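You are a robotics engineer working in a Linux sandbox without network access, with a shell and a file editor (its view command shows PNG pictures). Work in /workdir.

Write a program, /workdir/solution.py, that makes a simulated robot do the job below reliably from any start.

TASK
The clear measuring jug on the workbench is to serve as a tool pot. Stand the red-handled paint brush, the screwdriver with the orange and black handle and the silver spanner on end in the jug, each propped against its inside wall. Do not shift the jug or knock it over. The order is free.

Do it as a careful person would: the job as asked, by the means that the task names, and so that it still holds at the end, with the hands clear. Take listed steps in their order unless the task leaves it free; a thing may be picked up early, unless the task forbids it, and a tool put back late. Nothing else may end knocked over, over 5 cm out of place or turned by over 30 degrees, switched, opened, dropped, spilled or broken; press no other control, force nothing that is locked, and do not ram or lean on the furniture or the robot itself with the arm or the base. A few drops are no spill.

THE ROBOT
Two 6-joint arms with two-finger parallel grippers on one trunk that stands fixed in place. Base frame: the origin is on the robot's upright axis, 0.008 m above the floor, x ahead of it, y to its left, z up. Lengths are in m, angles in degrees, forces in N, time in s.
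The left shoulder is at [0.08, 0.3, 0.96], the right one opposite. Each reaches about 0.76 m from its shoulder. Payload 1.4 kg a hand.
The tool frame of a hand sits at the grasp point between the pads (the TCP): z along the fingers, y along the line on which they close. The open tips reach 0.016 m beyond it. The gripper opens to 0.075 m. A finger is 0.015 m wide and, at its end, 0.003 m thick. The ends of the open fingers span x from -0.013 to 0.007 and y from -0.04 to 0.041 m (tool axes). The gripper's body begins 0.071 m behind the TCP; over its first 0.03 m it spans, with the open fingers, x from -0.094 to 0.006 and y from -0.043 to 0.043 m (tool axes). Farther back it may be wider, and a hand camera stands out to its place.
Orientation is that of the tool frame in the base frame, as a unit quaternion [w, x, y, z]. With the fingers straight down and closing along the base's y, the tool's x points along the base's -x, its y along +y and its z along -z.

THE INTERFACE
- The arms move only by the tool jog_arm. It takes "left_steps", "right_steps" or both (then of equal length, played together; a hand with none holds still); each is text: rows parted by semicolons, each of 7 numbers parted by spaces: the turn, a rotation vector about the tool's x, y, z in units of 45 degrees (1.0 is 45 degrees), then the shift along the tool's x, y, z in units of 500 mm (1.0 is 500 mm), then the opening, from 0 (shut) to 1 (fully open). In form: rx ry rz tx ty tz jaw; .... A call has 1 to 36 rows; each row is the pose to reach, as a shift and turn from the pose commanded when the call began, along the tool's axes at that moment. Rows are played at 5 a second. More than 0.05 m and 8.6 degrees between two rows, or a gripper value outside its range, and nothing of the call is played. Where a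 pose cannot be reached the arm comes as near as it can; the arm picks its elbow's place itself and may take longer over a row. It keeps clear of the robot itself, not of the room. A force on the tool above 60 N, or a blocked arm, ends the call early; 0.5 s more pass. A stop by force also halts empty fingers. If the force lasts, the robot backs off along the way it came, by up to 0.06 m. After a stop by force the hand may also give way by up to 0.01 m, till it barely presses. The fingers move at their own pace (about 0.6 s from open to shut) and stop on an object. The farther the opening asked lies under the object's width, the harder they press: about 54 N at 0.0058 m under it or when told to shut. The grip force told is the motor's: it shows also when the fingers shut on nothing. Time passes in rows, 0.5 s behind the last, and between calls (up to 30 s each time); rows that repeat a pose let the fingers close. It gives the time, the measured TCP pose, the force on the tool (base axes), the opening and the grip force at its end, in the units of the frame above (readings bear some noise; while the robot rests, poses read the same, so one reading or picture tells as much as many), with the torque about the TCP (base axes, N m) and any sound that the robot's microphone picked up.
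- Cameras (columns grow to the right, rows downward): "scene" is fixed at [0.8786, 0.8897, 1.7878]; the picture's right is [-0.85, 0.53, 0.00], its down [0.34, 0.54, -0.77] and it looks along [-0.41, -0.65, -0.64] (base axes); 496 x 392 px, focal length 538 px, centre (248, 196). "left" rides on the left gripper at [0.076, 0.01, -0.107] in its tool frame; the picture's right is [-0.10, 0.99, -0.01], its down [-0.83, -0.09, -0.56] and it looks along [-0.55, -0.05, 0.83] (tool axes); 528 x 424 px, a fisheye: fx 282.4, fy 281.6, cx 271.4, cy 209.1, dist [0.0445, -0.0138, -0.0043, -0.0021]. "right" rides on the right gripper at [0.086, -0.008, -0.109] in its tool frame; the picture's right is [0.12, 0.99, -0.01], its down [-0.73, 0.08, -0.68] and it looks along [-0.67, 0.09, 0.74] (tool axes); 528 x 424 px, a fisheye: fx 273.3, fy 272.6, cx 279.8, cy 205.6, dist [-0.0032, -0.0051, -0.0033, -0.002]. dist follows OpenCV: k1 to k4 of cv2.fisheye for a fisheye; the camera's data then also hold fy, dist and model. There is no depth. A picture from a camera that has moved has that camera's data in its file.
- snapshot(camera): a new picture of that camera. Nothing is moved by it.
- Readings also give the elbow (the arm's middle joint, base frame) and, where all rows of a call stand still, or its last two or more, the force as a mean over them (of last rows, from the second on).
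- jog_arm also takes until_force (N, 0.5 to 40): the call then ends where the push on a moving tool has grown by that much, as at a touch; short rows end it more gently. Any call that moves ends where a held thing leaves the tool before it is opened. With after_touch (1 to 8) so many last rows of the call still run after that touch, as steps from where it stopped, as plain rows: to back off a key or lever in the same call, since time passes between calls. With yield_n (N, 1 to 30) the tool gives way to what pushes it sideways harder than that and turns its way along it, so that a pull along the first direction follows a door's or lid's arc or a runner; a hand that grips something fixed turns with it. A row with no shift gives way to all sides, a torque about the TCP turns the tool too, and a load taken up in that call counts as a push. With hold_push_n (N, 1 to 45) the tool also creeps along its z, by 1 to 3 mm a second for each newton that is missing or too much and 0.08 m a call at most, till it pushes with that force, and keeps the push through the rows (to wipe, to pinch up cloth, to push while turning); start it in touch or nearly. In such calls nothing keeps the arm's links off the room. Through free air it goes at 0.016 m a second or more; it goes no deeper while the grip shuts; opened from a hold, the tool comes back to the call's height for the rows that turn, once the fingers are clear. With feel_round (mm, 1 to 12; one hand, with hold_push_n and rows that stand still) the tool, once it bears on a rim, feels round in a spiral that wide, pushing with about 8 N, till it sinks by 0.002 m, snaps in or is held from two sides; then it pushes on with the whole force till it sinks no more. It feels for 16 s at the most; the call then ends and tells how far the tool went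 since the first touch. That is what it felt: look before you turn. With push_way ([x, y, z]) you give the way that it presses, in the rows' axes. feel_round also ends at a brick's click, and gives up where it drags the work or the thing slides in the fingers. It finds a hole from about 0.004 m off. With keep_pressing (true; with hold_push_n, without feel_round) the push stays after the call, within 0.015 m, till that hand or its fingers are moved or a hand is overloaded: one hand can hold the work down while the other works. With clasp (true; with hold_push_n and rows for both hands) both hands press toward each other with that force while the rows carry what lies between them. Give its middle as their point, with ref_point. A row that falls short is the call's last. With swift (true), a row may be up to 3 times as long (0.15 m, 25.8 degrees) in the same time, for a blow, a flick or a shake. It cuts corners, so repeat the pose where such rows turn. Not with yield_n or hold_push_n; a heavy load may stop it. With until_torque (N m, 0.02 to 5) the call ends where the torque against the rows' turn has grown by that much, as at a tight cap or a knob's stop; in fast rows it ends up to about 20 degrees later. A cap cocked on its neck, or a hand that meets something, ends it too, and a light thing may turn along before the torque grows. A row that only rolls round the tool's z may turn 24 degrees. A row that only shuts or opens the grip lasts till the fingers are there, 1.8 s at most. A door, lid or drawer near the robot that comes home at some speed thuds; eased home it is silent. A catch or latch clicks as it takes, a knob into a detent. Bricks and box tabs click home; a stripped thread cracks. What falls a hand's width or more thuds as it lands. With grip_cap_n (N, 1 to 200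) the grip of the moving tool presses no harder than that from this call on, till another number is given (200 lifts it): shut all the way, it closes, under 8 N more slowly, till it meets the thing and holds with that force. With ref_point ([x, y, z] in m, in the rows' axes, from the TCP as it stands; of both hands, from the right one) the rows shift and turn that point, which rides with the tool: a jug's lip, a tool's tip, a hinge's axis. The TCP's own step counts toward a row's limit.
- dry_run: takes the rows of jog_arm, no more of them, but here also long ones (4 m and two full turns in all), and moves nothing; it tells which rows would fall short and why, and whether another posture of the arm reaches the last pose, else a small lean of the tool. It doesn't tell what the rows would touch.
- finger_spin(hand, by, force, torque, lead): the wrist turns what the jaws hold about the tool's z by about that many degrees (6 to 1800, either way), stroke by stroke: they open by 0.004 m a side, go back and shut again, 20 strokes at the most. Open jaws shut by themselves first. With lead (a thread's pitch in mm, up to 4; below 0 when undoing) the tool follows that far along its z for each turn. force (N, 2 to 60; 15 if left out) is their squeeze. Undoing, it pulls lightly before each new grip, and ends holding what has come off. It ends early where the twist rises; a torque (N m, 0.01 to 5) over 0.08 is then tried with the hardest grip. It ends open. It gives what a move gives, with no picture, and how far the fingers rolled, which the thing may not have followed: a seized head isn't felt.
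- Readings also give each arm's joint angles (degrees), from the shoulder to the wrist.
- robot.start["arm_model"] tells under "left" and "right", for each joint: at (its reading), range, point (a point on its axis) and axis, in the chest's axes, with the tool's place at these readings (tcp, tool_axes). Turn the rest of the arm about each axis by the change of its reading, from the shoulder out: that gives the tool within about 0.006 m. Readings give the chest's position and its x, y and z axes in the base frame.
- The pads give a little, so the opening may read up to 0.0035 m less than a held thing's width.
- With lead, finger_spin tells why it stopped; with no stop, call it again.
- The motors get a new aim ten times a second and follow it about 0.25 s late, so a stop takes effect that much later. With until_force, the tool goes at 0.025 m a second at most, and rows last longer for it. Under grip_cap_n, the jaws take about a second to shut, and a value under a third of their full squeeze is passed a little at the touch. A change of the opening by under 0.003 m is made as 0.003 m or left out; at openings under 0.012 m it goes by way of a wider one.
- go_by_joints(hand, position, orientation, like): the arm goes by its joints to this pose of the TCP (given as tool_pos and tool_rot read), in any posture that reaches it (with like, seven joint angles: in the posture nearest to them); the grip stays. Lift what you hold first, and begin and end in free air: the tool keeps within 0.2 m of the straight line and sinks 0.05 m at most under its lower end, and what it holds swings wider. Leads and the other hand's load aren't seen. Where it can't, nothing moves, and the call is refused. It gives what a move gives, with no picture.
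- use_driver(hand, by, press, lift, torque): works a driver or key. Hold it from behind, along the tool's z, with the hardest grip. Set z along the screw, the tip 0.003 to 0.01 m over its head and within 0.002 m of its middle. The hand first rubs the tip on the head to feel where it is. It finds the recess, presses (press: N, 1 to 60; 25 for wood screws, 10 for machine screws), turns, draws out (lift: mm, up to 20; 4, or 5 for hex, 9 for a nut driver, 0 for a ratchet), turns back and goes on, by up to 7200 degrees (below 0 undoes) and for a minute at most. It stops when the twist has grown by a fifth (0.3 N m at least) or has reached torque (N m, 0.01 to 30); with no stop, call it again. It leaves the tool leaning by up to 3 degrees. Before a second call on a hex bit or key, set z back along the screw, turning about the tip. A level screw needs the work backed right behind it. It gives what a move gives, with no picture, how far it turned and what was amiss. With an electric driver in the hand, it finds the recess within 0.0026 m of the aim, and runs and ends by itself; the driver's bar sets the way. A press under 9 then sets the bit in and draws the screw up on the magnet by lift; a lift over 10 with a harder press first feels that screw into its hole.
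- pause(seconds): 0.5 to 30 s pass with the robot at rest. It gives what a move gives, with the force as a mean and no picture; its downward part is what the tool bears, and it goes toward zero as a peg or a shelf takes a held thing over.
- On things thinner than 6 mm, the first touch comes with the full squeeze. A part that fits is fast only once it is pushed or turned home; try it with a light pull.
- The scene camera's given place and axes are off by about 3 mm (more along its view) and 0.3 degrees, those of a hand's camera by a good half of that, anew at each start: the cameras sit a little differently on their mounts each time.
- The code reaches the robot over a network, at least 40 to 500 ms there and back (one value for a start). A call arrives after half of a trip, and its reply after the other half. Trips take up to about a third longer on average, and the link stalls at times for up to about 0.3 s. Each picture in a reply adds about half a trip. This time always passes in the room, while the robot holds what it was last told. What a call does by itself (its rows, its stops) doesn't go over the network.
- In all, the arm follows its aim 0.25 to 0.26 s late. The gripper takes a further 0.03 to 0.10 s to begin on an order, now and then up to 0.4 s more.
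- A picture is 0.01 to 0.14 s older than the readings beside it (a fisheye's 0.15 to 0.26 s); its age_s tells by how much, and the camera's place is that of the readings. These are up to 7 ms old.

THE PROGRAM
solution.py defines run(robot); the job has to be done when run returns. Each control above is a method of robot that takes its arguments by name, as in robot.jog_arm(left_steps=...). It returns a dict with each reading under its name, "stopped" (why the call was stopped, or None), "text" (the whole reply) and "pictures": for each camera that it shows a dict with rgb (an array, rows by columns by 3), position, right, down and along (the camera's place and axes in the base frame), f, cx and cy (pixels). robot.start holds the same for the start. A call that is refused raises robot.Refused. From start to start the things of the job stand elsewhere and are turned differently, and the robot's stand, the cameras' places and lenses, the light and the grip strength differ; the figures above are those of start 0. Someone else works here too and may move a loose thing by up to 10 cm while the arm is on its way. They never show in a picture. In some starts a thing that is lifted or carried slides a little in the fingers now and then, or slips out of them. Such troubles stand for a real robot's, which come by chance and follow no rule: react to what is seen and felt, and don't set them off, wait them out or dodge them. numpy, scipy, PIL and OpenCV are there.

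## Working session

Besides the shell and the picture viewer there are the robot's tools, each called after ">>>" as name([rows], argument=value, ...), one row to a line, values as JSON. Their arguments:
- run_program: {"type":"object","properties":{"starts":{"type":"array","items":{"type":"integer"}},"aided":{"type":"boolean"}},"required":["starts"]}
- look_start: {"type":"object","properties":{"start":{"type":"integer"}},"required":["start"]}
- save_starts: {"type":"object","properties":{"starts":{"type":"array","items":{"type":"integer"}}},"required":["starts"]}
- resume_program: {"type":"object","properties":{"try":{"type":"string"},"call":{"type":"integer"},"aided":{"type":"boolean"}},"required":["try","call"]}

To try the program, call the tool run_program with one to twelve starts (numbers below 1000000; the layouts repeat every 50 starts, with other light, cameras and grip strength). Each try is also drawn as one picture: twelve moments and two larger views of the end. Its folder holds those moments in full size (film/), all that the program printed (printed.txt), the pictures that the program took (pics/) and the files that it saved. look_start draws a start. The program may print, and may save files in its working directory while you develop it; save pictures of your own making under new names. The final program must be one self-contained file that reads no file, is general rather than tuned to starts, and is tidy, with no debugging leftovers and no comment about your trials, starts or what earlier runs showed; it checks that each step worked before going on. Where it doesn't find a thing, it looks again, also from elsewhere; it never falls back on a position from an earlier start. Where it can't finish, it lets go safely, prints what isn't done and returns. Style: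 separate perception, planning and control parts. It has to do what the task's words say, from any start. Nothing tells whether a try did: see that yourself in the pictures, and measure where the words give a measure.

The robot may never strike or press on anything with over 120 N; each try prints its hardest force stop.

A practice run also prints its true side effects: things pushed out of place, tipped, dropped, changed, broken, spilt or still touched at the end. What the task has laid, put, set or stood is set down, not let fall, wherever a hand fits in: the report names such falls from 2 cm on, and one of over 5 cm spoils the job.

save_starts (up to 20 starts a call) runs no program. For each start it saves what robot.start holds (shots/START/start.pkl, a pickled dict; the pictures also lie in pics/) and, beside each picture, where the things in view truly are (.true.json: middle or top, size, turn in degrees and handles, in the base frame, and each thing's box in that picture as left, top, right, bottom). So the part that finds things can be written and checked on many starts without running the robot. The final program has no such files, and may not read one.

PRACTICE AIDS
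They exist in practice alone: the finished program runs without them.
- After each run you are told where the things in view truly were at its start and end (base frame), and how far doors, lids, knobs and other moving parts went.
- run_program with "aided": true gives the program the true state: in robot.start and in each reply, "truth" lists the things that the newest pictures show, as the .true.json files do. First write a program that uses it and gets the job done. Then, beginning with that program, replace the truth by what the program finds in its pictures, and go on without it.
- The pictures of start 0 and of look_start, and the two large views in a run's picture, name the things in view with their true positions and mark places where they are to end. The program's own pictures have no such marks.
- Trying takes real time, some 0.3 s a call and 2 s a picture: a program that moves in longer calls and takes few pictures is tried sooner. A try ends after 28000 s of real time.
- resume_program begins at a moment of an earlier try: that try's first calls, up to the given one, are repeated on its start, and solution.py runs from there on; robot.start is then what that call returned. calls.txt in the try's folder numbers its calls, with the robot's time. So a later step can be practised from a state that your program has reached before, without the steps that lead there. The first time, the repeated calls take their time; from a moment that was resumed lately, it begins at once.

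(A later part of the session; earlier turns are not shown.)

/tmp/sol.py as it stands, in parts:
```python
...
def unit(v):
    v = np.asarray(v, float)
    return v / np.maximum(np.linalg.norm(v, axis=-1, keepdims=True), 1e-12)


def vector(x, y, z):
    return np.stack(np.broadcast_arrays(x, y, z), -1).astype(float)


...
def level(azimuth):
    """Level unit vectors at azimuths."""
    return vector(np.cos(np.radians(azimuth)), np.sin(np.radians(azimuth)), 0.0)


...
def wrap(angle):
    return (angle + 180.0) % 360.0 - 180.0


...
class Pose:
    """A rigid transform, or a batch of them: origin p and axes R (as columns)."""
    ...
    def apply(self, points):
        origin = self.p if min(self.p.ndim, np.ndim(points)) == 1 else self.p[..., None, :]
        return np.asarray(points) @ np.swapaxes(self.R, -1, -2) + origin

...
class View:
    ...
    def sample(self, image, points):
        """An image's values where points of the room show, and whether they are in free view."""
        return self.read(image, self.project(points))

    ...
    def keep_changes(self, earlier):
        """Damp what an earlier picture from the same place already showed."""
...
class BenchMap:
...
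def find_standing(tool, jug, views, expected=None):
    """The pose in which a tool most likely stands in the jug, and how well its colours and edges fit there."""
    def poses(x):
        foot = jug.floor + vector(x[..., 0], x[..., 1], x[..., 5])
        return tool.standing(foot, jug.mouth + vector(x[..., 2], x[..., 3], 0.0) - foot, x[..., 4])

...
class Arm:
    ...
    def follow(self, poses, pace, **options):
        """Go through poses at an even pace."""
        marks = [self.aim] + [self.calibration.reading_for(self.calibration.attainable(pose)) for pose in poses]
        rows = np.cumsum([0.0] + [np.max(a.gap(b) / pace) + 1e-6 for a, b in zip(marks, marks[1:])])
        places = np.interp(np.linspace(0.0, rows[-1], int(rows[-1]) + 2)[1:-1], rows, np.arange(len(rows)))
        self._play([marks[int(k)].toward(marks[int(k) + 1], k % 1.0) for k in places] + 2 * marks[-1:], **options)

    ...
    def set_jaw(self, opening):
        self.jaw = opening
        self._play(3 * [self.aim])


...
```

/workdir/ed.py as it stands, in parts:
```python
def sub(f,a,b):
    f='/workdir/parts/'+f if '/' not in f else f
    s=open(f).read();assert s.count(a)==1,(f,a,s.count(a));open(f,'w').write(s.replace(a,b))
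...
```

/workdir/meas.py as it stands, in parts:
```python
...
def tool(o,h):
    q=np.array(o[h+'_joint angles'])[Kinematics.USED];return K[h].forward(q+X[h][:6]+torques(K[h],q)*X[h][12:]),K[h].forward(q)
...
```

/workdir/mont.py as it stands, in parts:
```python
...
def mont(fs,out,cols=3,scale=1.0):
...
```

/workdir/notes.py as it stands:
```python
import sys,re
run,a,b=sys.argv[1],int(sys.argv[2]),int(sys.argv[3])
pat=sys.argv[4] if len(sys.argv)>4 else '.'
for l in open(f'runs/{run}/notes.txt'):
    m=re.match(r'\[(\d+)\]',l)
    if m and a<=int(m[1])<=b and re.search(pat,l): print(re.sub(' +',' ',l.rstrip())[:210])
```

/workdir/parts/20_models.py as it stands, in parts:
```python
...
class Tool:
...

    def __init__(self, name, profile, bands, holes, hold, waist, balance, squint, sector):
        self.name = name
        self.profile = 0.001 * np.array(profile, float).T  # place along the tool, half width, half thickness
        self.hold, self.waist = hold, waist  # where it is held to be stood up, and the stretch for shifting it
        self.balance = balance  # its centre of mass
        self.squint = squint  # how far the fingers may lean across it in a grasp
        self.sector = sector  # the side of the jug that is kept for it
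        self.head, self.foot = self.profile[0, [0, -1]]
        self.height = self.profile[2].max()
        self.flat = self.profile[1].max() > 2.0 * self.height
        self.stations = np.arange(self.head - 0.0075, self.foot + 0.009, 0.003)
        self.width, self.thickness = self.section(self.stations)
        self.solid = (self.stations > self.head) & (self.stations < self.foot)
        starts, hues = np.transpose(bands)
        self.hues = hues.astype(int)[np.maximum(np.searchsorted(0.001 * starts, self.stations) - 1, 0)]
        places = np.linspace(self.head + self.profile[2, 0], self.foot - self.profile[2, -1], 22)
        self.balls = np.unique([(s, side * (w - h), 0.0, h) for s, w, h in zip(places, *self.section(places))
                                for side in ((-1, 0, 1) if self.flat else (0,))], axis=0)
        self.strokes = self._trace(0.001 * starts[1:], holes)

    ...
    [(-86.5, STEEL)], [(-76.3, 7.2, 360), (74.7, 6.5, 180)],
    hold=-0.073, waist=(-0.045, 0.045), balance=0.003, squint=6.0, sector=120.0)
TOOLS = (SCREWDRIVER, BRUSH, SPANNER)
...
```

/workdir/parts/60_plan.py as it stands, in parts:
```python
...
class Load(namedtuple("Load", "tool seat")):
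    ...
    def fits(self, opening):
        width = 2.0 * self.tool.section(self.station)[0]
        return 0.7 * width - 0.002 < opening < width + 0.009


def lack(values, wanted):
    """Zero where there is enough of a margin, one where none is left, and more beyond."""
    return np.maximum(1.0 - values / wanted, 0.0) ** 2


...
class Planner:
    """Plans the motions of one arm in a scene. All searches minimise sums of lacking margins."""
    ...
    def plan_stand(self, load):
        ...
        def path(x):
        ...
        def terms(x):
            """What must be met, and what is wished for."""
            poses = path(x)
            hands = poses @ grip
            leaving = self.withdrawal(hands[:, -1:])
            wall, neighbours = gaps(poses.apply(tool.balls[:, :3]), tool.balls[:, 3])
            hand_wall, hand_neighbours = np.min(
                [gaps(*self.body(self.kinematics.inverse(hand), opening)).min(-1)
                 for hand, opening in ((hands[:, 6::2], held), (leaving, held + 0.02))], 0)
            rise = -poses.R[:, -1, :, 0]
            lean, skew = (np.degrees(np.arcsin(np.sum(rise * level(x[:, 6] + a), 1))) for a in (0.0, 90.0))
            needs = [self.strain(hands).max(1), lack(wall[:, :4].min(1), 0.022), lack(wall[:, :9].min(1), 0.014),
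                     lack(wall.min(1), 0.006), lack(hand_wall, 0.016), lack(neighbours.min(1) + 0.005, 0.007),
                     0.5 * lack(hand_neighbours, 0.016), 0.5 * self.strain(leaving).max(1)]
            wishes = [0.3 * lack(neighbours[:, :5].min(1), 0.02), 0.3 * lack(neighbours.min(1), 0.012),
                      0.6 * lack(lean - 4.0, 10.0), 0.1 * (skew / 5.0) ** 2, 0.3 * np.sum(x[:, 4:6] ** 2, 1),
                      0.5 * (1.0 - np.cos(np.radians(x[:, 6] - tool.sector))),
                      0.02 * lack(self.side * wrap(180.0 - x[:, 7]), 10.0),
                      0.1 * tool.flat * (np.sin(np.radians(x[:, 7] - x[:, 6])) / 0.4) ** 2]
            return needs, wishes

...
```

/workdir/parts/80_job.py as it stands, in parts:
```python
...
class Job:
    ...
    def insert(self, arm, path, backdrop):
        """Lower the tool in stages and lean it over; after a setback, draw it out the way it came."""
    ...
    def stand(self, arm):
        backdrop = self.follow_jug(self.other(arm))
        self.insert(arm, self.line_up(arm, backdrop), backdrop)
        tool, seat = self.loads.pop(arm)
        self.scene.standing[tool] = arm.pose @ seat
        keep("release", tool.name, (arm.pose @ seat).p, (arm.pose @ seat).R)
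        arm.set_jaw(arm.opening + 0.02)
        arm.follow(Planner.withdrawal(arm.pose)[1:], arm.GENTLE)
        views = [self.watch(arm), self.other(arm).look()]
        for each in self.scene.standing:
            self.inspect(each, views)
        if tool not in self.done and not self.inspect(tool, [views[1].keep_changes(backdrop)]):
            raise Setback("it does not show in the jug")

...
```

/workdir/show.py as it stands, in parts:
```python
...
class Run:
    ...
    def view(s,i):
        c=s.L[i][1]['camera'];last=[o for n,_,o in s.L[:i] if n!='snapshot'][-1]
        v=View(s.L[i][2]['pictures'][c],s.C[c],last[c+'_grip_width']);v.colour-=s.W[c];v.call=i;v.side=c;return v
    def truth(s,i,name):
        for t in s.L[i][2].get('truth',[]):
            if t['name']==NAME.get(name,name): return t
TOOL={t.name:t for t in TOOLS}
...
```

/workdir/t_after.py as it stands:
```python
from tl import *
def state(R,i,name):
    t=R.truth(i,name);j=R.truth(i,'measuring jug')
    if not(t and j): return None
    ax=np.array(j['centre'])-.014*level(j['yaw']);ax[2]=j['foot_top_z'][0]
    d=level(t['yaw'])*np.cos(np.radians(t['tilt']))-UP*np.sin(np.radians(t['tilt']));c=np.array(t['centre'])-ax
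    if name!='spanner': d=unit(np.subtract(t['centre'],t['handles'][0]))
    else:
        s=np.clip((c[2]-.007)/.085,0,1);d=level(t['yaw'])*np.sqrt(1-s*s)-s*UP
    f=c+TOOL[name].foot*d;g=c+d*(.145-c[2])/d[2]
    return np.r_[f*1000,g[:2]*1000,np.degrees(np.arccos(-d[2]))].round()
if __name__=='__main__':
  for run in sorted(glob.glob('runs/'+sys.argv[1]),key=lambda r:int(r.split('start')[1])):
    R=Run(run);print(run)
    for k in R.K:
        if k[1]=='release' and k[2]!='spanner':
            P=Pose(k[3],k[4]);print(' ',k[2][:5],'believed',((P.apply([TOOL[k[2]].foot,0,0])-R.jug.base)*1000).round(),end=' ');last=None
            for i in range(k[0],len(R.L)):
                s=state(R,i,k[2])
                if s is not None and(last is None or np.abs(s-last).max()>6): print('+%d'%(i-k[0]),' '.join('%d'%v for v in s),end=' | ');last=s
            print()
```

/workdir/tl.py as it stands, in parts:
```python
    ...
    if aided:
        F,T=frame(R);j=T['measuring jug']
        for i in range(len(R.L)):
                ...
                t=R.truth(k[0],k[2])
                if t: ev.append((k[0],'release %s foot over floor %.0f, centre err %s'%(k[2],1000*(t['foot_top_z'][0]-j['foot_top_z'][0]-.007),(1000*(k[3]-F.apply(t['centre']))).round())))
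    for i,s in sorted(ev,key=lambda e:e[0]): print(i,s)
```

View /workdir/pics/a.png

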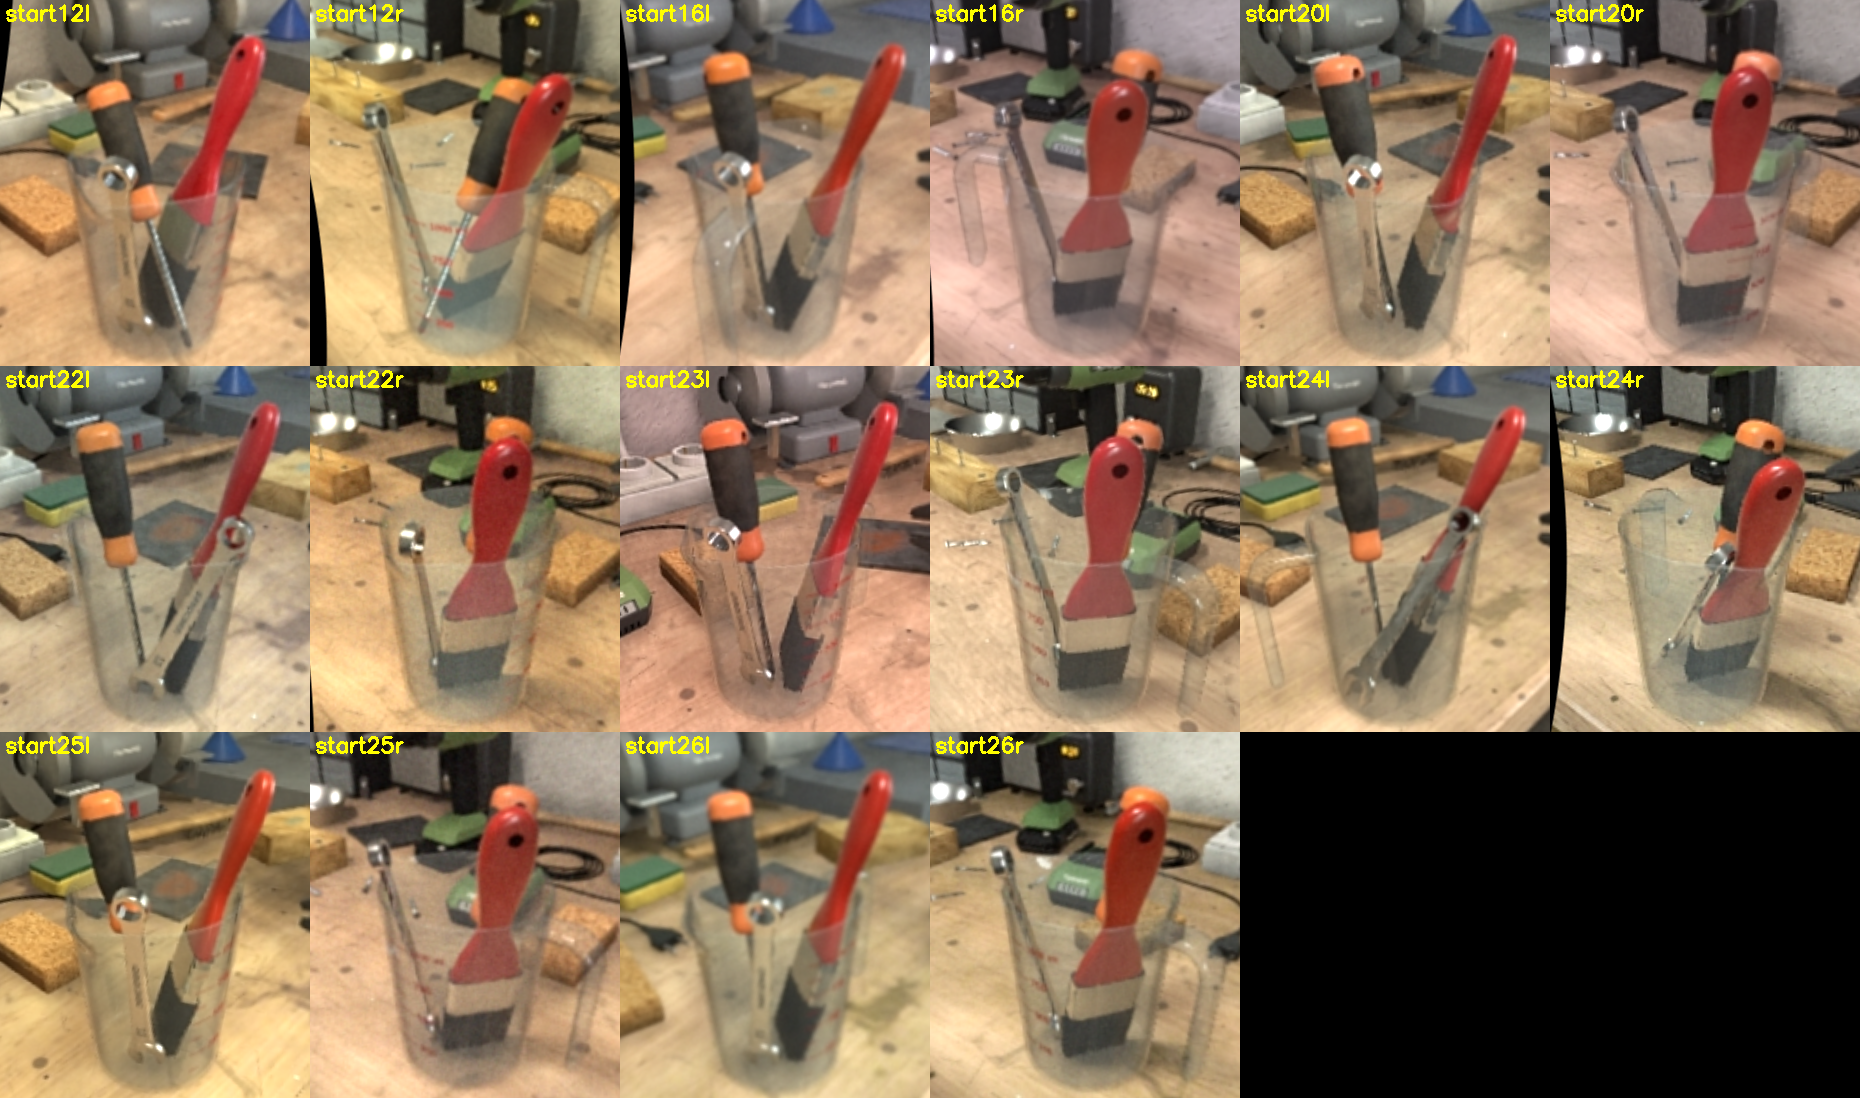

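```bash
cd /workdir && export OMP_NUM_THREADS=1; for x in "22 235 261" "24 233 261"; do set -- $x; python notes.py 015_start$1 $(($2-12)) $3 | cut -c1-200; python - <<EOF
from t_after import *
R=Run('runs/015_start$1')
for i in range($2,len(R.L)):
    s=state(R,i,'spanner');b=state(R,i,'paint brush')
    if s is not None: print(i,s,b, R.truth(i,'spanner')['tilt'])
EOF
done; grep standing runs/015_start25/notes.txt
```

```text
[223] left 1 [0.5203 0.4146 0.8826] lag [-1.2 1.3 -8.3] F [5.9, 3.1, 3.9] w 0.0475
[223] touch [ 8.5 3.8 2.8 0.5 0.3 -0.1 0.2] off [ 1.8 -0.6 0.1]
[224] sight spanner 0.52 [ 2.5 -0.5] 0.2
[225] left 3 [0.5172 0.4144 0.8822] lag [ 1.9 1.5 -7.8] F [3.1, 2.2, 4.2] w 0.018
[226] left 10 [0.516 0.4147 0.9379] lag [ 1.2 -0.3 4.4] F [-1.8, -2.0, -2.3] w 0.018
[227] jug [(array([0.54 , 0.093]), 0.55), (array([0.606, 0.188]), 0.13), (array([0.477, 0.007]), 0.07), (array([0.44 , 0.054]), 0.12), (array([0.54 , 0.093]), 0.55)]
[227] jug moved [ 0.3 -1.5 0. ] 0.55
[227] stand spanner [ -0.008 0.023 -0.01 0.021 -0.051 -0.048 116.058 119.261] [0. 0. 0. 0. 0.06 0. 0. 0. ] [0. 0.05 0.15 0.01 0. 0. 0. 0. ]
[227] route [-5. -5. -2. -1. -1. 0. -0. 1. 3. -0. -2. -3.] (array([0.045]), array([0.0052]))
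[228] left 36 [0.5193 0.1314 1.2076] lag [-4.1 -3.5 9.8] F [0.3, 0.7, -2.2] w 0.018
[229] left 2 [0.5156 0.1198 1.2082] lag [-3.3 -2.9 9.1] F [2.3, 0.5, 0.0] w 0.018
[230] jug [(array([0.54 , 0.093]), 0.47), (array([0.569, 0.11 ]), 0.24), (array([0.641, 0.236]), 0.21), (array([0.469, 0.004]), 0.05), (array([0.54 , 0.093]), 0.47)]
[230] jug moved [ 0.9 -2. 0. ] 0.47
[231] held spanner [ 1.8 0.1 1.5 0.2 -0.3 1. 3.8] 0.33 [0.197]
[232] left 5 [0.5165 0.1201 1.1863] lag [-3. -0.4 10. ] F [4.4, -0.4, 1.5] w 0.018
[233] left 3 [0.514 0.1198 1.1914] lag [-2.9 -0.4 13.4] F [2.4, -0.3, -0.1] w 0.018
[234] left 2 [0.5135 0.1194 1.1974] lag [-2.5 -0. 11.6] F [2.5, -0.2, 0.6] w 0.018
[235] jug [(array([0.541, 0.093]), 0.47), (array([0.641, 0.236]), 0.18), (array([0.47 , 0.006]), 0.04), (array([0.667, 0.213]), 0.05), (array([0.541, 0.094]), 0.47)]
[235] jug moved [ 1.4 -1.1 0. ] 0.47
[236] held spanner [-2.9 -0. -0.2 -0.6 -0. -1.3 1.6] 0.34 [0.2207]
[237] left 12 [0.5199 0.125 1.1168] lag [-1.6 -0.2 7.9] F [1.2, -0.7, -0.6] w 0.018
[238] left 2 [0.5192 0.1246 1.1209] lag [-2.1 0. 10.5] F [4.5, -1.0, -0.2] w 0.018
[239] left 2 [0.5184 0.1247 1.121 ] lag [-2. 0.1 13.7] F [0.3, -0.6, -1.8] w 0.018
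[240] left 2 [0.5174 0.1248 1.1246] lag [-0.8 0.1 13.2] F [-1.1, 0.1, -2.9] w 0.018
[241] jug [(array([0.54 , 0.092]), 0.44), (array([0.575, 0.111]), 0.23), (array([0.644, 0.239]), 0.2), (array([0.61, 0.19]), 0.13), (array([0.54 , 0.092]), 0.44)]
[241] jug moved [ 0.7 -2.4 0. ] 0.44
[242] held spanner [-0.9 -0.3 0.8 -0.9 0.3 1.9 1. ] 0.39 [0.2335]
[243] left 12 [0.5195 0.1279 1.0549] lag [1.7 0.6 0.4] F [0.5, -0.5, 0.7] w 0.018
[244] jug [(array([0.538, 0.093]), 0.45), (array([0.636, 0.23 ]), 0.15), (array([0.483, 0.008]), 0.05), (array([0.437, 0.052]), 0.11), (array([0.538, 0.093]), 0.45)]
[244] jug moved [-1.1 -2.1 0. ] 0.45
[245] held spanner [ 0.9 -0.1 -0.6 -1.8 -0.3 1.8 -1. ] 0.36 [0.2049]
[246] left 7 [0.5119 0.1514 1.038 ] lag [-1.5 -0.1 8.8] F [4.1, -1.6, -0.4] w 0.018
[247] left 2 [0.5107 0.1513 1.0385] lag [-1.3 -0.1 9. ] F [4.7, -0.7, -0.5] w 0.018
[248] left 1 [0.5104 0.1511 1.0384] lag [-0.9 0.1 4.1] F [-1.4, -0.9, -0.8] w 0.018
[249] left 1 [0.5096 0.1512 1.0372] lag [-0.1 -0. 2.4] F [0.9, -0.4, 0.8] w 0.018
[250] left 1 [0.5096 0.1513 1.0368] lag [-0. -0.1 -0.3] F [0.9, -1.6, 2.2] w 0.018
[251] left 1 [0.509 0.1514 1.0334] lag [ 0.6 -0.2 0.2] F [1.1, 0.2, 1.7] w 0.018
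[252] left 1 [0.5094 0.1512 1.03 ] lag [ 0.2 -0. 0.6] F [-0.7, -0.1, 0.8] w 0.018
[253] left 1 [0.5093 0.1507 1.0291] lag [ 0.3 0.5 -1.6] F [-2.2, 0.2, 1.4] w 0.018
[254] left 1 [0.5103 0.1512 1.0288] lag [-0.6 -0.1 -4.3] F [0.5, -0.5, 1.7] w 0.018
[255] left 1 [0.5102 0.1512 1.0291] lag [-0.5 -0.1 -1.6] F [0.2, 0.3, 0.5] w 0.018
[255] touch [ 9.6 8.3 8. 4.5 1.1 0.3 -0.1] off [-0.2 -0.5 -0.3]
[256] left 3 [0.5098 0.1515 1.0277] lag [-0.2 -0.3 -0.2] F [0.2, -1.1, 0.6] w 0.0382
[257] left 11 [0.4787 0.2116 1.0542] lag [-3.1 0.5 0.8] F [3.9, 0.5, -0.3] w 0.0382
[257] route [0. 0. 0. 0. 0. 0. 0. 0. 0. 0. 0. 0.] (array([0.0456]), array([0.0013]))
[258] left 14 [0.366 0.1818 1.0995] lag [-2.2 -0.3 -4.7] F [2.2, 0.0, 1.5] w 0.0022
[260] standing screwdriver [-0.001 0.011 0.041 0.005 46.507 -0.002] [0.44 0.34 0.06 0.06 0.44]
[260] standing paint brush [ -0.008 -0.01 -0.028 -0.044 -119.683 0.003] [0.48 0.19 0.17 0.08 0.48]
[260] standing spanner [ -0.026 0.004 -0.054 -0.014 140.158 -0.001] [0.17 0.13 0.12 0.09 0.12]
[260] standing spanner [ 0.003 0.038 -0.055 -0.012 127.932 0.006] [0.51 0.26 0.45 0.26 0.3 ]
[260] cpu 62.337976178
235 [-17.  14. 169. -17.  14.   0.] [ -8.  -6.   6. -28. -42.  16.] 92
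236 [-17.  14. 169. -17.  14.   0.] [ -8.  -6.   6. -28. -42.  16.] 92
237 [-14.  19.  88. -14.  19.   0.] [ -8.  -6.   6. -28. -42.  16.] 90
238 [-14.  18.  92. -14.  18.   0.] [ -8.  -6.   6. -28. -42.  16.] 91
239 [-15.  18.  92. -15.  18.   0.] [ -8.  -6.   6. -28. -42.  16.] 91
240 [-15.  18.  96. -15.  18.   0.] [ -8.  -6.   6. -28. -42.  16.] 91
241 [-15.  18.  96. -15.  18.   0.] [ -8.  -6.   6. -28. -42.  16.] 91
242 [-15.  18.  96. -15.  18.   0.] [ -8.  -6.   6. -28. -42.  16.] 91
243 [-15.  21.  27. -15.  21.   0.] [ -8.  -6.   6. -28. -42.  16.] 90
244 [-15.  21.  27. -15.  21.   0.] [ -8.  -6.   6. -28. -42.  16.] 90
245 [-15.  21.  27. -15.  21.   0.] [ -8.  -6.   6. -28. -42.  16.] 90
246 [-20.  35.  12. -20.  35.   0.] [ -8.  -6.   6. -28. -42.  16.] 97
247 [-19.  35.  13. -19.  35.   0.] [ -8.  -6.   6. -28. -42.  16.] 98
248 [-19.  34.  13. -19.  34.   0.] [ -8.  -6.   6. -28. -42.  16.] 98
249 [-20.  34.  12. -20.  34.   0.] [ -8.  -6.   6. -28. -42.  16.] 98
250 [-19.  35.  12. -19.  35.   0.] [ -8.  -6.   6. -28. -42.  16.] 99
251 [-20.  35.   8. -20.  35.   0.] [ -8.  -6.   6. -28. -42.  16.] 99
252 [-11.  25.   6. -24.  42.   9.] [ -8.  -6.   6. -28. -42.  16.] 99
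253 [-10.  25.   6. -23.  42.   9.] [ -8.  -6.   6. -28. -42.  16.] 99
254 [ -5.  20.   6. -25.  43.  12.] [ -8.  -6.   6. -28. -42.  16.] 99
255 [ -5.  20.   6. -25.  43.  12.] [ -8.  -6.   6. -28. -42.  16.] 99
256 [ -8.  24.   6. -33.  41.  12.] [ -8.  -6.   6. -28. -42.  16.] 101
257 [ -7.  24.   6. -58.  -9.  23.] [ -8.  -6.   6. -28. -42.  16.] 87
258 [ -7.  24.   6. -58.  -9.  23.] [ -8.  -6.   6. -28. -42.  16.] 87
259 [ -7.  24.   6. -58.  -9.  23.] [ -8.  -6.   6. -28. -42.  16.] 87
260 [ -7.  24.   6. -58.  -9.  23.] [ -8.  -6.   6. -28. -42.  16.] 87
[221] left 1 [0.4798 0.3516 0.8833] lag [-0.1 0.9 -2.5] F [2.4, 0.3, 1.8] w 0.0475
[222] left 1 [0.4804 0.3514 0.8814] lag [-0.8 1. -3.6] F [-0.4, -0.5, 1.6] w 0.0475
[223] left 1 [0.4808 0.3514 0.8805] lag [-1.2 1. -5.7] F [5.0, 1.9, 4.4] w 0.0475
[224] left 1 [0.4808 0.3514 0.8803] lag [-1.2 1. -8.5] F [5.6, 3.0, 4.9] w 0.0475
[225] left 1 [0.4806 0.3519 0.8804] lag [-1. 0.5 -5.6] F [2.7, 0.7, 2.9] w 0.0475
[225] touch [ 5.7 1.9 -0.1 -1. -1.2] off [-0.6 -1.4 1. ]
[226] sight spanner 0.56 [0.1 0.1] 0.1
[227] left 3 [0.4766 0.3503 0.8801] lag [ 3. 2.2 -5.2] F [2.1, 0.9, 4.0] w 0.0181
[228] left 10 [0.4731 0.3487 0.9291] lag [ 3.3 1.5 11.1] F [-0.1, -0.2, -3.2] w 0.0181
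[229] jug [(array([0.434, 0.051]), 0.6), (array([0.499, 0.14 ]), 0.16), (array([0.415, 0.097]), 0.07), (array([ 0.501, -0.077]), 0.02), (array([0.434, 0.051]), 0.6)]
[229] jug moved [ 0.5 -0.6 0. ] 0.6
[229] stand spanner [ -0.006 0.021 -0.004 0.024 0.002 -0.026 112.508 115.529] [0. 0. 0. 0. 0.13 0. 0. 0. ] [0. 0.02 0.11 0. 0. 0. 0. 0. ]
[229] route [-8. -8. -4. 1. -2. -1. -5. -2. 5. -0. 4. 1.] (array([0.0461]), array([0.0032]))
[230] left 36 [0.4264 0.0839 1.2058] lag [-2.3 -1.5 9.4] F [1.2, 1.7, -0.4] w 0.0181
[231] left 1 [0.4263 0.0838 1.2058] lag [-2.2 -1.4 9.4] F [2.0, 0.5, -0.4] w 0.0181
[232] jug [(array([0.436, 0.054]), 0.51), (array([0.512, 0.161]), 0.14), (array([0.414, 0.096]), 0.03), (array([0.555, 0.032]), 0.04), (array([0.436, 0.054]), 0.51)]
[232] jug moved [2.6 2. 0. ] 0.51
[233] held spanner [-1.1 0.3 1.5 -1. -0.3 -1.4 0.1] 0.41 [0.2721]
[234] left 5 [0.4253 0.0855 1.1832] lag [-2. 0. 8.4] F [3.6, 0.0, 2.7] w 0.0181
[235] left 2 [0.4227 0.0849 1.1898] lag [-0.9 0.6 8.9] F [3.4, -1.1, 2.1] w 0.0181
[236] jug [(array([0.436, 0.053]), 0.51), (array([0.512, 0.161]), 0.14), (array([0.348, 0.005]), 0.09), (array([ 0.503, -0.009]), 0.01), (array([0.436, 0.053]), 0.51)]
[236] jug moved [2.1 1.3 0. ] 0.51
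[237] held spanner [ 0.6 0. -0.7 -0.3 -0. -0.8 0.9] 0.4 [0.2551]
[238] left 11 [0.4241 0.0861 1.1153] lag [-0.1 2.1 7.5] F [5.6, -2.2, 3.1] w 0.0181
[239] left 2 [0.4246 0.0871 1.1198] lag [-0.7 2.9 9.5] F [2.3, -0.6, 0.8] w 0.0181
[240] left 2 [0.4244 0.0892 1.1219] lag [-0.9 1.8 10. ] F [3.1, -2.1, 1.5] w 0.0181
[241] jug [(array([0.434, 0.051]), 0.49), (array([0.531, 0.187]), 0.23), (array([0.461, 0.189]), 0.15), (array([0.398, 0.13 ]), 0.06), (array([0.434, 0.052]), 0.49)]
[241] jug moved [-0.1 -0.3 0. ] 0.49
[242] held spanner [ 0.2 0.2 -0.2 0.3 -0.3 2. 0. ] 0.38 [0.241]
[243] left 11 [0.4217 0.0886 1.0519] lag [1.9 0.3 1.8] F [-0.4, -1.5, 2.2] w 0.0181
[244] jug [(array([0.433, 0.051]), 0.53), (array([0.529, 0.186]), 0.2), (array([0.454, 0.185]), 0.31), (array([ 0.501, -0.077]), 0.02), (array([0.433, 0.051]), 0.53)]
[244] jug moved [-1. -0.3 0. ] 0.53
[245] held spanner [ 1.3 -0. -1.7 -2.5 -0.2 0.8 -0.8] 0.42 [0.2338]
[246] left 7 [0.4078 0.106 1.0386] lag [1.1 1. 7.1] F [2.8, -1.5, 0.6] w 0.0181
[247] left 3 [0.4083 0.1073 1.041 ] lag [1.9 0.5 4.2] F [-0.2, -1.4, 0.8] w 0.0181
[248] left 2 [0.4086 0.1071 1.0397] lag [2.3 0.3 2.8] F [-0.6, -0.5, -0.1] w 0.0181
[249] left 1 [0.4078 0.1072 1.0353] lag [3.1 0.3 2.2] F [1.1, -0.1, 1.2] w 0.0181
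[250] left 1 [0.4081 0.1073 1.0331] lag [2.8 0.2 1.4] F [-0.5, -1.1, 0.8] w 0.0181
[251] left 1 [0.4082 0.1071 1.0308] lag [2.6 0.4 0.7] F [-0.1, 0.1, 3.6] w 0.0181
[252] left 1 [0.4082 0.1068 1.0279] lag [2.6 0.7 0.6] F [0.5, 0.0, 1.2] w 0.0181
[253] left 1 [0.4089 0.1067 1.0275] lag [ 1.9 0.7 -2. ] F [0.6, 1.2, 1.4] w 0.0181
[254] left 1 [0.4087 0.1057 1.027 ] lag [ 2.1 1.7 -4.4] F [-0.2, 0.4, 3.9] w 0.0181
[255] left 1 [0.4089 0.1064 1.0271] lag [ 1.9 1. -1.5] F [-1.1, -0.7, 0.8] w 0.0181
[255] touch [ 7.4 5.2 2.9 0. -0.3 -0.9] off [ 0.7 -0.4 0.5]
[256] left 3 [0.4087 0.106 1.0259] lag [ 2.1 1.4 -0.4] F [-2.2, 1.0, 0.2] w 0.0381
[257] left 11 [0.3791 0.1676 1.0504] lag [-0.5 1.4 2.5] F [1.8, -1.1, -1.0] w 0.0381
[257] route [-0. -4. 0. -0. -3. 0. -0. -4. 0. -1. -2. 1.] (array([0.0474]), array([0.0005]))
[258] left 14 [0.2637 0.137 1.0964] lag [0.3 0.8 2.8] F [1.5, 0.1, -1.1] w 0.0022
[260] standing screwdriver [ 0.001 0.008 0.04 -0.001 45.411 -0.001] [0.48 0.46 0.04 0.01 0.48]
[260] standing paint brush [ 0.002 -0.008 -0.021 -0.056 -125.006 0. ] [0.29 0.24 0.36 0.14 0.51]
[260] standing spanner [ 0.001 0.047 -0.029 -0.037 292.77 -0.001] [0.25 0.13 0.16 0.28 0.01]
[260] cpu 60.038756598
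233 [ -8.  21. 180.  -8.  21.   0.] [ -0. -11.   4. -27. -47.  18.] 88
234 [ -9.  23. 157.  -9.  23.   0.] [ -0. -11.   4. -27. -47.  18.] 87
235 [-10.  21. 164. -10.  21.   0.] [ -0. -11.   4. -27. -47.  18.] 89
236 [-10.  21. 164. -10.  21.   0.] [ -0. -11.   4. -27. -47.  18.] 89
237 [-10.  21. 164. -10.  21.   0.] [ -0. -11.   4. -27. -47.  18.] 89
238 [-11.  22.  89. -11.  22.   0.] [ -0. -11.   4. -27. -47.  18.] 88
239 [-8. 23. 94. -8. 23.  0.] [ -0. -11.   4. -27. -47.  18.] 89
240 [-8. 24. 96. -8. 24.  0.] [ -0. -11.   4. -27. -47.  18.] 89
241 [-8. 24. 96. -8. 24.  0.] [ -0. -11.   4. -27. -47.  18.] 89
242 [-8. 24. 96. -8. 24.  0.] [ -0. -11.   4. -27. -47.  18.] 89
243 [-11.  23.  26. -11.  23.   0.] [ -0. -11.   4. -27. -47.  18.] 90
244 [-11.  23.  26. -11.  23.   0.] [ -0. -11.   4. -27. -47.  18.] 90
245 [-11.  23.  26. -11.  23.   0.] [ -0. -11.   4. -27. -47.  18.] 90
246 [-21.  33.  14. -21.  33.   0.] [ -0. -11.   4. -27. -47.  18.] 96
247 [-17.  33.  18. -17.  33.   0.] [ -0. -11.   4. -27. -47.  18.] 98
248 [-16.  34.  17. -16.  34.   0.] [ -0. -11.   4. -27. -47.  18.] 98
249 [-17.  34.  12. -17.  34.   0.] [ -0. -11.   4. -27. -47.  18.] 98
250 [-17.  34.  10. -17.  34.   0.] [ -0. -11.   4. -27. -47.  18.] 98
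251 [-17.  34.   7. -17.  34.   0.] [ -0. -11.   4. -27. -47.  18.] 98
252 [-10.  23.   6. -22.  41.   9.] [ -0. -11.   4. -27. -47.  18.] 98
253 [ -5.  18.   6. -22.  43.  12.] [ -0. -11.   4. -27. -47.  18.] 98
254 [ -3.  19.   6. -22.  43.  12.] [ -0. -11.   4. -27. -47.  18.] 99
255 [ -3.  19.   6. -22.  43.  12.] [ -0. -11.   4. -27. -47.  18.] 99
256 [ -4.  21.   6. -33.  45.  15.] [ -0. -11.   4. -27. -47.  18.] 102
257 [  3.  44.   6. -31. -41.  33.] [  8.  -2.   6. -20. -54.  23.] 61
258 [  3.  44.   6. -31. -41.  33.] [  8.  -2.   6. -20. -54.  23.] 61
259 [  3.  44.   6. -31. -41.  33.] [  8.  -2.   6. -20. -54.  23.] 61
260 [  3.  44.   6. -31. -41.  33.] [  8.  -2.   6. -20. -54.  23.] 61
[99] standing screwdriver [  -0.003    0.004    0.041    0.002 -142.042   -0.002] [0.69 0.69 0.04 0.04 0.7 ]
[184] standing screwdriver [-0.003  0.002  0.043  0.002 49.113 -0.003] [0.42 0.41 0.05 0.03 0.42]
[184] standing paint brush [   0.002   -0.008   -0.022   -0.045 -125.577    0.   ] [0.58 0.57 0.24 0.23 0.59]
[232] standing screwdriver [ 0.003  0.005  0.044  0.003 57.993 -0.004] [0.24 0.25 0.06 0.04 0.25]
[232] standing paint brush [   0.004   -0.007   -0.022   -0.045 -126.123   -0.   ] [0.59 0.58 0.23 0.22 0.59]
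[232] standing spanner [ -0.037   0.027  -0.05    0.025 138.623   0.002] [0.11 0.16 0.11 0.12 0.13]
[232] standing spanner [ -0.015   0.01   -0.032   0.04  170.557  -0.001] [0.22 0.23 0.18 0.01 0.23]
[264] standing spanner [ -0.011   0.02   -0.031   0.045 143.207  -0.004] [0.16 0.15 0.11 0.1  0.16]
[292] standing spanner [ -0.016   0.006  -0.041   0.029 145.984  -0.001] [0.11 0.14 0.14 0.1  0.13]
[320] standing spanner [ -0.015   0.005  -0.042   0.028 140.158  -0.003] [0.16 0.16 0.1  0.1  0.15]
[348] standing spanner [ -0.012   0.022  -0.028   0.042 141.314  -0.003] [0.15 0.15 0.11 0.12 0.17]
[376] standing spanner [ -0.013   0.021  -0.029   0.043 143.499  -0.003] [0.14 0.1  0.14 0.1  0.15]
```

```bash
cd /workdir && export OMP_NUM_THREADS=1; cat > t_alpha.py <<'EOF'
# lean direction against rim normal at release, after opening, at the end
from tl import *
name=sys.argv[2] if len(sys.argv)>2 else 'spanner'
def st(R,i):
    t=R.truth(i,name);j=R.truth(i,'measuring jug')
    if not(t and j): return None
    ax=np.array(j['centre'])-.014*level(j['yaw']);ax[2]=j['foot_top_z'][0];c=np.array(t['centre'])-ax
    d=t['yaw']+180;lat=c@level(d+90);return 'dir %4d b %4.0f r %3.0f tilt %3d'%(wrap(d),-1000*lat,1000*c@level(d),t['tilt'])
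for run in sorted(glob.glob('runs/'+sys.argv[1])):
    R=Run(run)
    for k in R.K:
        if k[1]=='release' and k[2]==name and 'truth' in R.L[0][2]:
            j=R.truth(k[0],'measuring jug')
            print('%-8s'%run[5:].replace('start',''),' | '.join(str(st(R,i)) for i in (k[0],k[0]+1,k[0]+2)),'spout',j and wrap(j['yaw']+180))
EOF
python t_alpha.py '01[1245]_*'
cat > t_spv.py <<'EOF'
from show import *
ims=[]
for run in sorted(glob.glob('runs/'+sys.argv[1])):
    R=Run(run);k=[k for k in R.K if k[1]=='fit' and k[2]=='spanner' and len(k[6])==1][0]
    v=R.view(k[6][0]);v.free[:]=1;P=Pose(k[3],k[4]);x,y=np.meshgrid(np.linspace(.04,.1,240),np.linspace(.025,-.025,200))
    im=v.sample(v.rgb.astype(np.float32),P.apply(vector(x,y,0).reshape(-1,3)).reshape(*x.shape,3))[0];im=np.clip(im*130/im.mean(),0,255).astype(np.uint8).copy()
    cv2.putText(im,run[14:],(5,20),0,.7,(255,255,0),2);ims.append(im)
mont(ims,'pics/a.png',4,1.)
EOF
python t_spv.py '015_*'
```

```text
011_10   dir  118 b    2 r  35 tilt 105 | dir  119 b    2 r  38 tilt 106 | dir  119 b    2 r  38 tilt 106 spout -172.0
011_13   dir  110 b   -1 r  30 tilt 105 | dir  112 b    0 r  35 tilt 108 | dir  112 b    0 r  35 tilt 108 spout 162.0
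011_21   dir  124 b    4 r  25 tilt 111 | dir  126 b    4 r  26 tilt 112 | dir  126 b    4 r  26 tilt 112 spout 58.0
011_3    dir  155 b   -7 r  36 tilt 100 | dir  156 b   -7 r  42 tilt 104 | dir  156 b   -7 r  42 tilt 104 spout 139.0
011_39   dir  125 b   -1 r  35 tilt 102 | dir  127 b   -1 r  39 tilt 105 | dir  127 b   -1 r  39 tilt 105 spout 171.0
012_14   dir  116 b   -0 r  36 tilt 105 | dir  117 b   -0 r  37 tilt 106 | dir  117 b   -0 r  37 tilt 106 spout -5.0
012_19   dir  127 b    9 r  32 tilt 102 | dir  130 b   10 r  38 tilt 106 | dir  130 b   10 r  38 tilt 106 spout 4.0
012_2    dir  107 b    0 r  40 tilt  98 | dir  123 b    8 r  42 tilt 100 | dir  123 b    8 r  42 tilt 100 spout -62.0
012_27   dir  124 b    2 r  37 tilt 103 | dir  130 b    3 r  39 tilt 104 | dir  130 b    3 r  39 tilt 104 spout -4.0
012_3    dir  111 b    7 r  31 tilt 107 | dir  120 b    8 r  35 tilt 109 | dir  122 b    8 r  35 tilt 109 spout 135.0
012_33   dir  120 b   -2 r  36 tilt 101 | dir  122 b   -1 r  39 tilt 103 | dir  122 b   -1 r  39 tilt 103 spout -104.0
012_35   dir  113 b    6 r  36 tilt 101 | dir  115 b    6 r  40 tilt 103 | dir  115 b    6 r  40 tilt 103 spout 1.0
012_5    dir  148 b   -8 r  35 tilt 101 | dir  149 b   -7 r  39 tilt 104 | dir  149 b   -7 r  39 tilt 104 spout 38.0
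014_11   dir  107 b    3 r  39 tilt 101 | dir  121 b    9 r  40 tilt 102 | dir -178 b   21 r  32 tilt  89 spout 155.0
014_15   dir  107 b    3 r  41 tilt 102 | dir  109 b    4 r  41 tilt 102 | dir  109 b    4 r  41 tilt 102 spout 8.0
014_16   dir  106 b    6 r  41 tilt 101 | dir  108 b    7 r  42 tilt 101 | dir  108 b    7 r  42 tilt 101 spout -57.0
014_17   dir  154 b  -11 r  40 tilt  98 | dir  156 b  -10 r  43 tilt 100 | dir  156 b  -10 r  43 tilt 100 spout 79.0
014_18   dir  105 b    7 r  37 tilt  99 | dir  119 b   13 r  40 tilt 102 | dir -147 b   23 r   9 tilt  63 spout -180.0
014_19   dir  133 b    3 r  38 tilt 100 | dir  143 b    7 r  41 tilt 102 | dir  143 b    7 r  41 tilt 102 spout 4.0
014_27   dir  117 b    2 r  37 tilt 101 | dir  131 b    8 r  39 tilt 103 | dir  142 b   10 r  37 tilt 102 spout -4.0
015_12   dir  122 b    7 r  39 tilt  98 | dir  129 b   11 r  46 tilt 103 | dir  129 b   11 r  46 tilt 103 spout 110.0
015_16   dir  118 b    8 r  34 tilt 102 | dir  121 b    8 r  38 tilt 104 | dir  121 b    8 r  38 tilt 104 spout -64.0
015_20   dir  126 b   11 r  33 tilt 104 | dir  136 b   13 r  35 tilt 105 | dir  134 b   13 r  35 tilt 105 spout 165.0
015_22   dir  132 b   10 r  37 tilt  99 | dir  146 b   15 r  38 tilt 101 | dir -147 b   24 r  27 tilt  87 spout -175.0
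015_23   dir  113 b    6 r  38 tilt 102 | dir  114 b    6 r  41 tilt 105 | dir  114 b    6 r  41 tilt 105 spout 89.0
015_24   dir  129 b   10 r  35 tilt  99 | dir  141 b   14 r  39 tilt 102 | dir -112 b   13 r   5 tilt  61 spout -109.0
015_25   dir  126 b    2 r  39 tilt 100 | dir  128 b    2 r  43 tilt 103 | dir  128 b    2 r  43 tilt 103 spout 97.0
015_26   dir  138 b   13 r  37 tilt 101 | dir  150 b   17 r  37 tilt 103 | dir  149 b   16 r  38 tilt 103 spout 90.0/workdir/t_spv.py:6: RuntimeWarning: invalid value encountered in divide
  im=v.sample(v.rgb.astype(np.float32),P.apply(vector(x,y,0).reshape(-1,3)).reshape(*x.shape,3))[0];im=np.clip(im*130/im.mean(),0,255).astype(np.uint8).copy()
/workdir/t_spv.py:6: RuntimeWarning: invalid value encountered in cast
  im=v.sample(v.rgb.astype(np.float32),P.apply(vector(x,y,0).reshape(-1,3)).reshape(*x.shape,3))[0];im=np.clip(im*130/im.mean(),0,255).astype(np.uint8).copy()
```

View /workdir/pics/a.png

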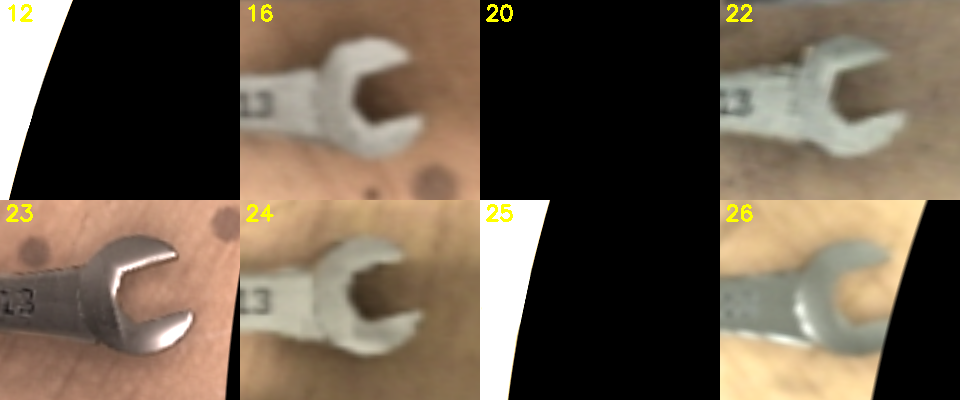

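```bash
cd /workdir && export OMP_NUM_THREADS=1; python -c "
from dump import truth
print([truth(n).get('spanner',{}).get('tilt') for n in range(40)]);print(truth(3)['spanner'])"
cat > /tmp/e4.py <<'EOF'
import sys; sys.path.insert(0,'/workdir')
from ed import *
sub('20_models.py','waist, balance, squint, sector):','waist, balance, squint, sector, toe=0.0):')
sub('20_models.py','''        self.head, self.foot =''','''        self.toe = toe  # how far to the side of its middle line it bears on the floor
        self.head, self.foot =''')
sub('20_models.py','squint=6.0, sector=120.0)','squint=6.0, sector=120.0, toe=-0.0035)')
sub('60_plan.py','''            rise = -poses.R[:, -1, :, 0]
            lean, skew = (np.degrees(np.arcsin(np.sum(rise * level(x[:, 6] + a), 1))) for a in (0.0, 90.0))
''','''            overhang = unit(poses.R[:, -1] @ [tool.balance - tool.foot, -tool.toe, 0.0])
            lean, skew = (np.degrees(np.arcsin(np.sum(overhang * level(x[:, 6] + a), 1))) for a in (0.0, 90.0))
''')
sub('60_plan.py','0.3 * lack(neighbours.min(1), 0.012),','0.3 * lack(neighbours.min(1), 0.009),')
sub('60_plan.py','0.6 * lack(lean - 4.0, 10.0), 0.1 * (skew / 5.0) ** 2','0.8 * lack(lean - 4.0, 10.0), 0.1 * (skew / 2.0) ** 2')
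sub('80_job.py','''        arm.set_jaw(arm.opening + 0.02)
        arm.follow(Planner.withdrawal''','''        for play in (0.007, 0.013):  # barely open at first, so that the fingers guide the tool to the wall
            arm.set_jaw(arm.opening + play)
        arm.follow(Planner.withdrawal''')
EOF
python /tmp/e4.py
cat > t_neg.py <<'EOF'
# standing score with a backdrop: tool above the jug (negative) and after release (positive)
from show import *
from multiprocessing import Pool
def one(run):
    R=Run(run);out=[]
    for k in R.K:
        if k[1]=='release':
            t=TOOL[k[2]];fits=[f for f in R.K if f[1]=='fit' and f[2]==k[2] and f[0]<k[0] and len(f[6])==2]
            side=R.L[fits[-1][6][1]][1]['camera'];S=[i for i,l in enumerate(R.L) if l[0]=='snapshot' and l[1]['camera']==side]
            H={f[6][1] for f in fits};b=[i for i in S if i<k[0] and i not in H][-1];n=[i for i in S if i>b][0];p=[i for i in S if i>k[0]][0]
            out.append('%s %.2f %.2f'%(k[2][:2],*[find_standing(t,R.jug,[R.view(i).keep_changes(R.view(b))],Pose(k[3],k[4]))[1] for i in (n,p)]))
    return run,out
for r in Pool(2).map(one,sorted(glob.glob('runs/'+sys.argv[1]))): print(*r)
EOF
python t_neg.py '01[45]_*'
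```

```text
[1, 1, 1, 1, 1, 1, 1, 1, 1, 1, 1, 1, 1, 1, 1, 1, 1, 1, 1, 1, 1, 1, 1, 1, 1, 1, 1, 1, 1, 1, 1, 1, 1, 1, 1, 1, 1, 1, 1, 1]
{'name': 'spanner', 'centre': [0.559, 0.238, 0.855], 'size': [0.174, 0.03, 0.009], 'yaw': -43.0, 'tilt': 1, 'foot_top_z': [0.85, 0.861], 'handles': [[0.559, 0.237, 0.855]], 'box': [348, 249, 409, 312]}
runs/014_start11 ['sc -0.04 0.87', 'pa 0.05 0.76', 'sp 0.04 0.00']
runs/014_start12 ['sc -0.03 0.90', 'pa 0.00 0.81']
runs/014_start15 ['sc -0.03 0.88', 'pa 0.03 0.81', 'sp 0.05 0.00']
runs/014_start16 ['sc 0.02 0.85', 'pa 0.08 0.83', 'sp 0.04 0.51']
runs/014_start17 ['sc 0.04 0.91', 'pa 0.03 0.70', 'sp 0.22 0.33']
runs/014_start18 ['sc -0.02 0.83', 'pa 0.04 0.64', 'sp 0.04 0.32']
runs/014_start19 ['sc -0.01 0.89', 'pa -0.01 0.77', 'sp 0.18 0.36']
runs/014_start27 ['sc -0.01 0.72', 'pa 0.05 0.55', 'sp 0.05 0.54']
runs/015_start12 ['sc -0.02 0.91', 'pa 0.08 0.84', 'sp 0.14 0.60']
runs/015_start16 ['sc -0.00 0.92', 'pa 0.06 0.81', 'sp -0.02 0.55']
runs/015_start20 ['sc -0.01 0.92', 'pa 0.04 0.75', 'sp 0.03 0.47']
runs/015_start22 ['sc -0.01 0.93', 'pa 0.06 0.80', 'sp 0.06 0.51']
runs/015_start23 ['sc -0.00 0.94', 'pa 0.14 0.66', 'sp 0.04 0.46']
runs/015_start24 ['sc -0.01 0.98', 'pa 0.05 0.78', 'sp 0.04 0.32']
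runs/015_start25 ['sc -0.02 0.91', 'pa 0.10 0.69', 'sp 0.09 0.23']
runs/015_start26 ['sc -0.01 0.92', 'pa 0.03 0.84', 'sp 0.17 0.38']
```

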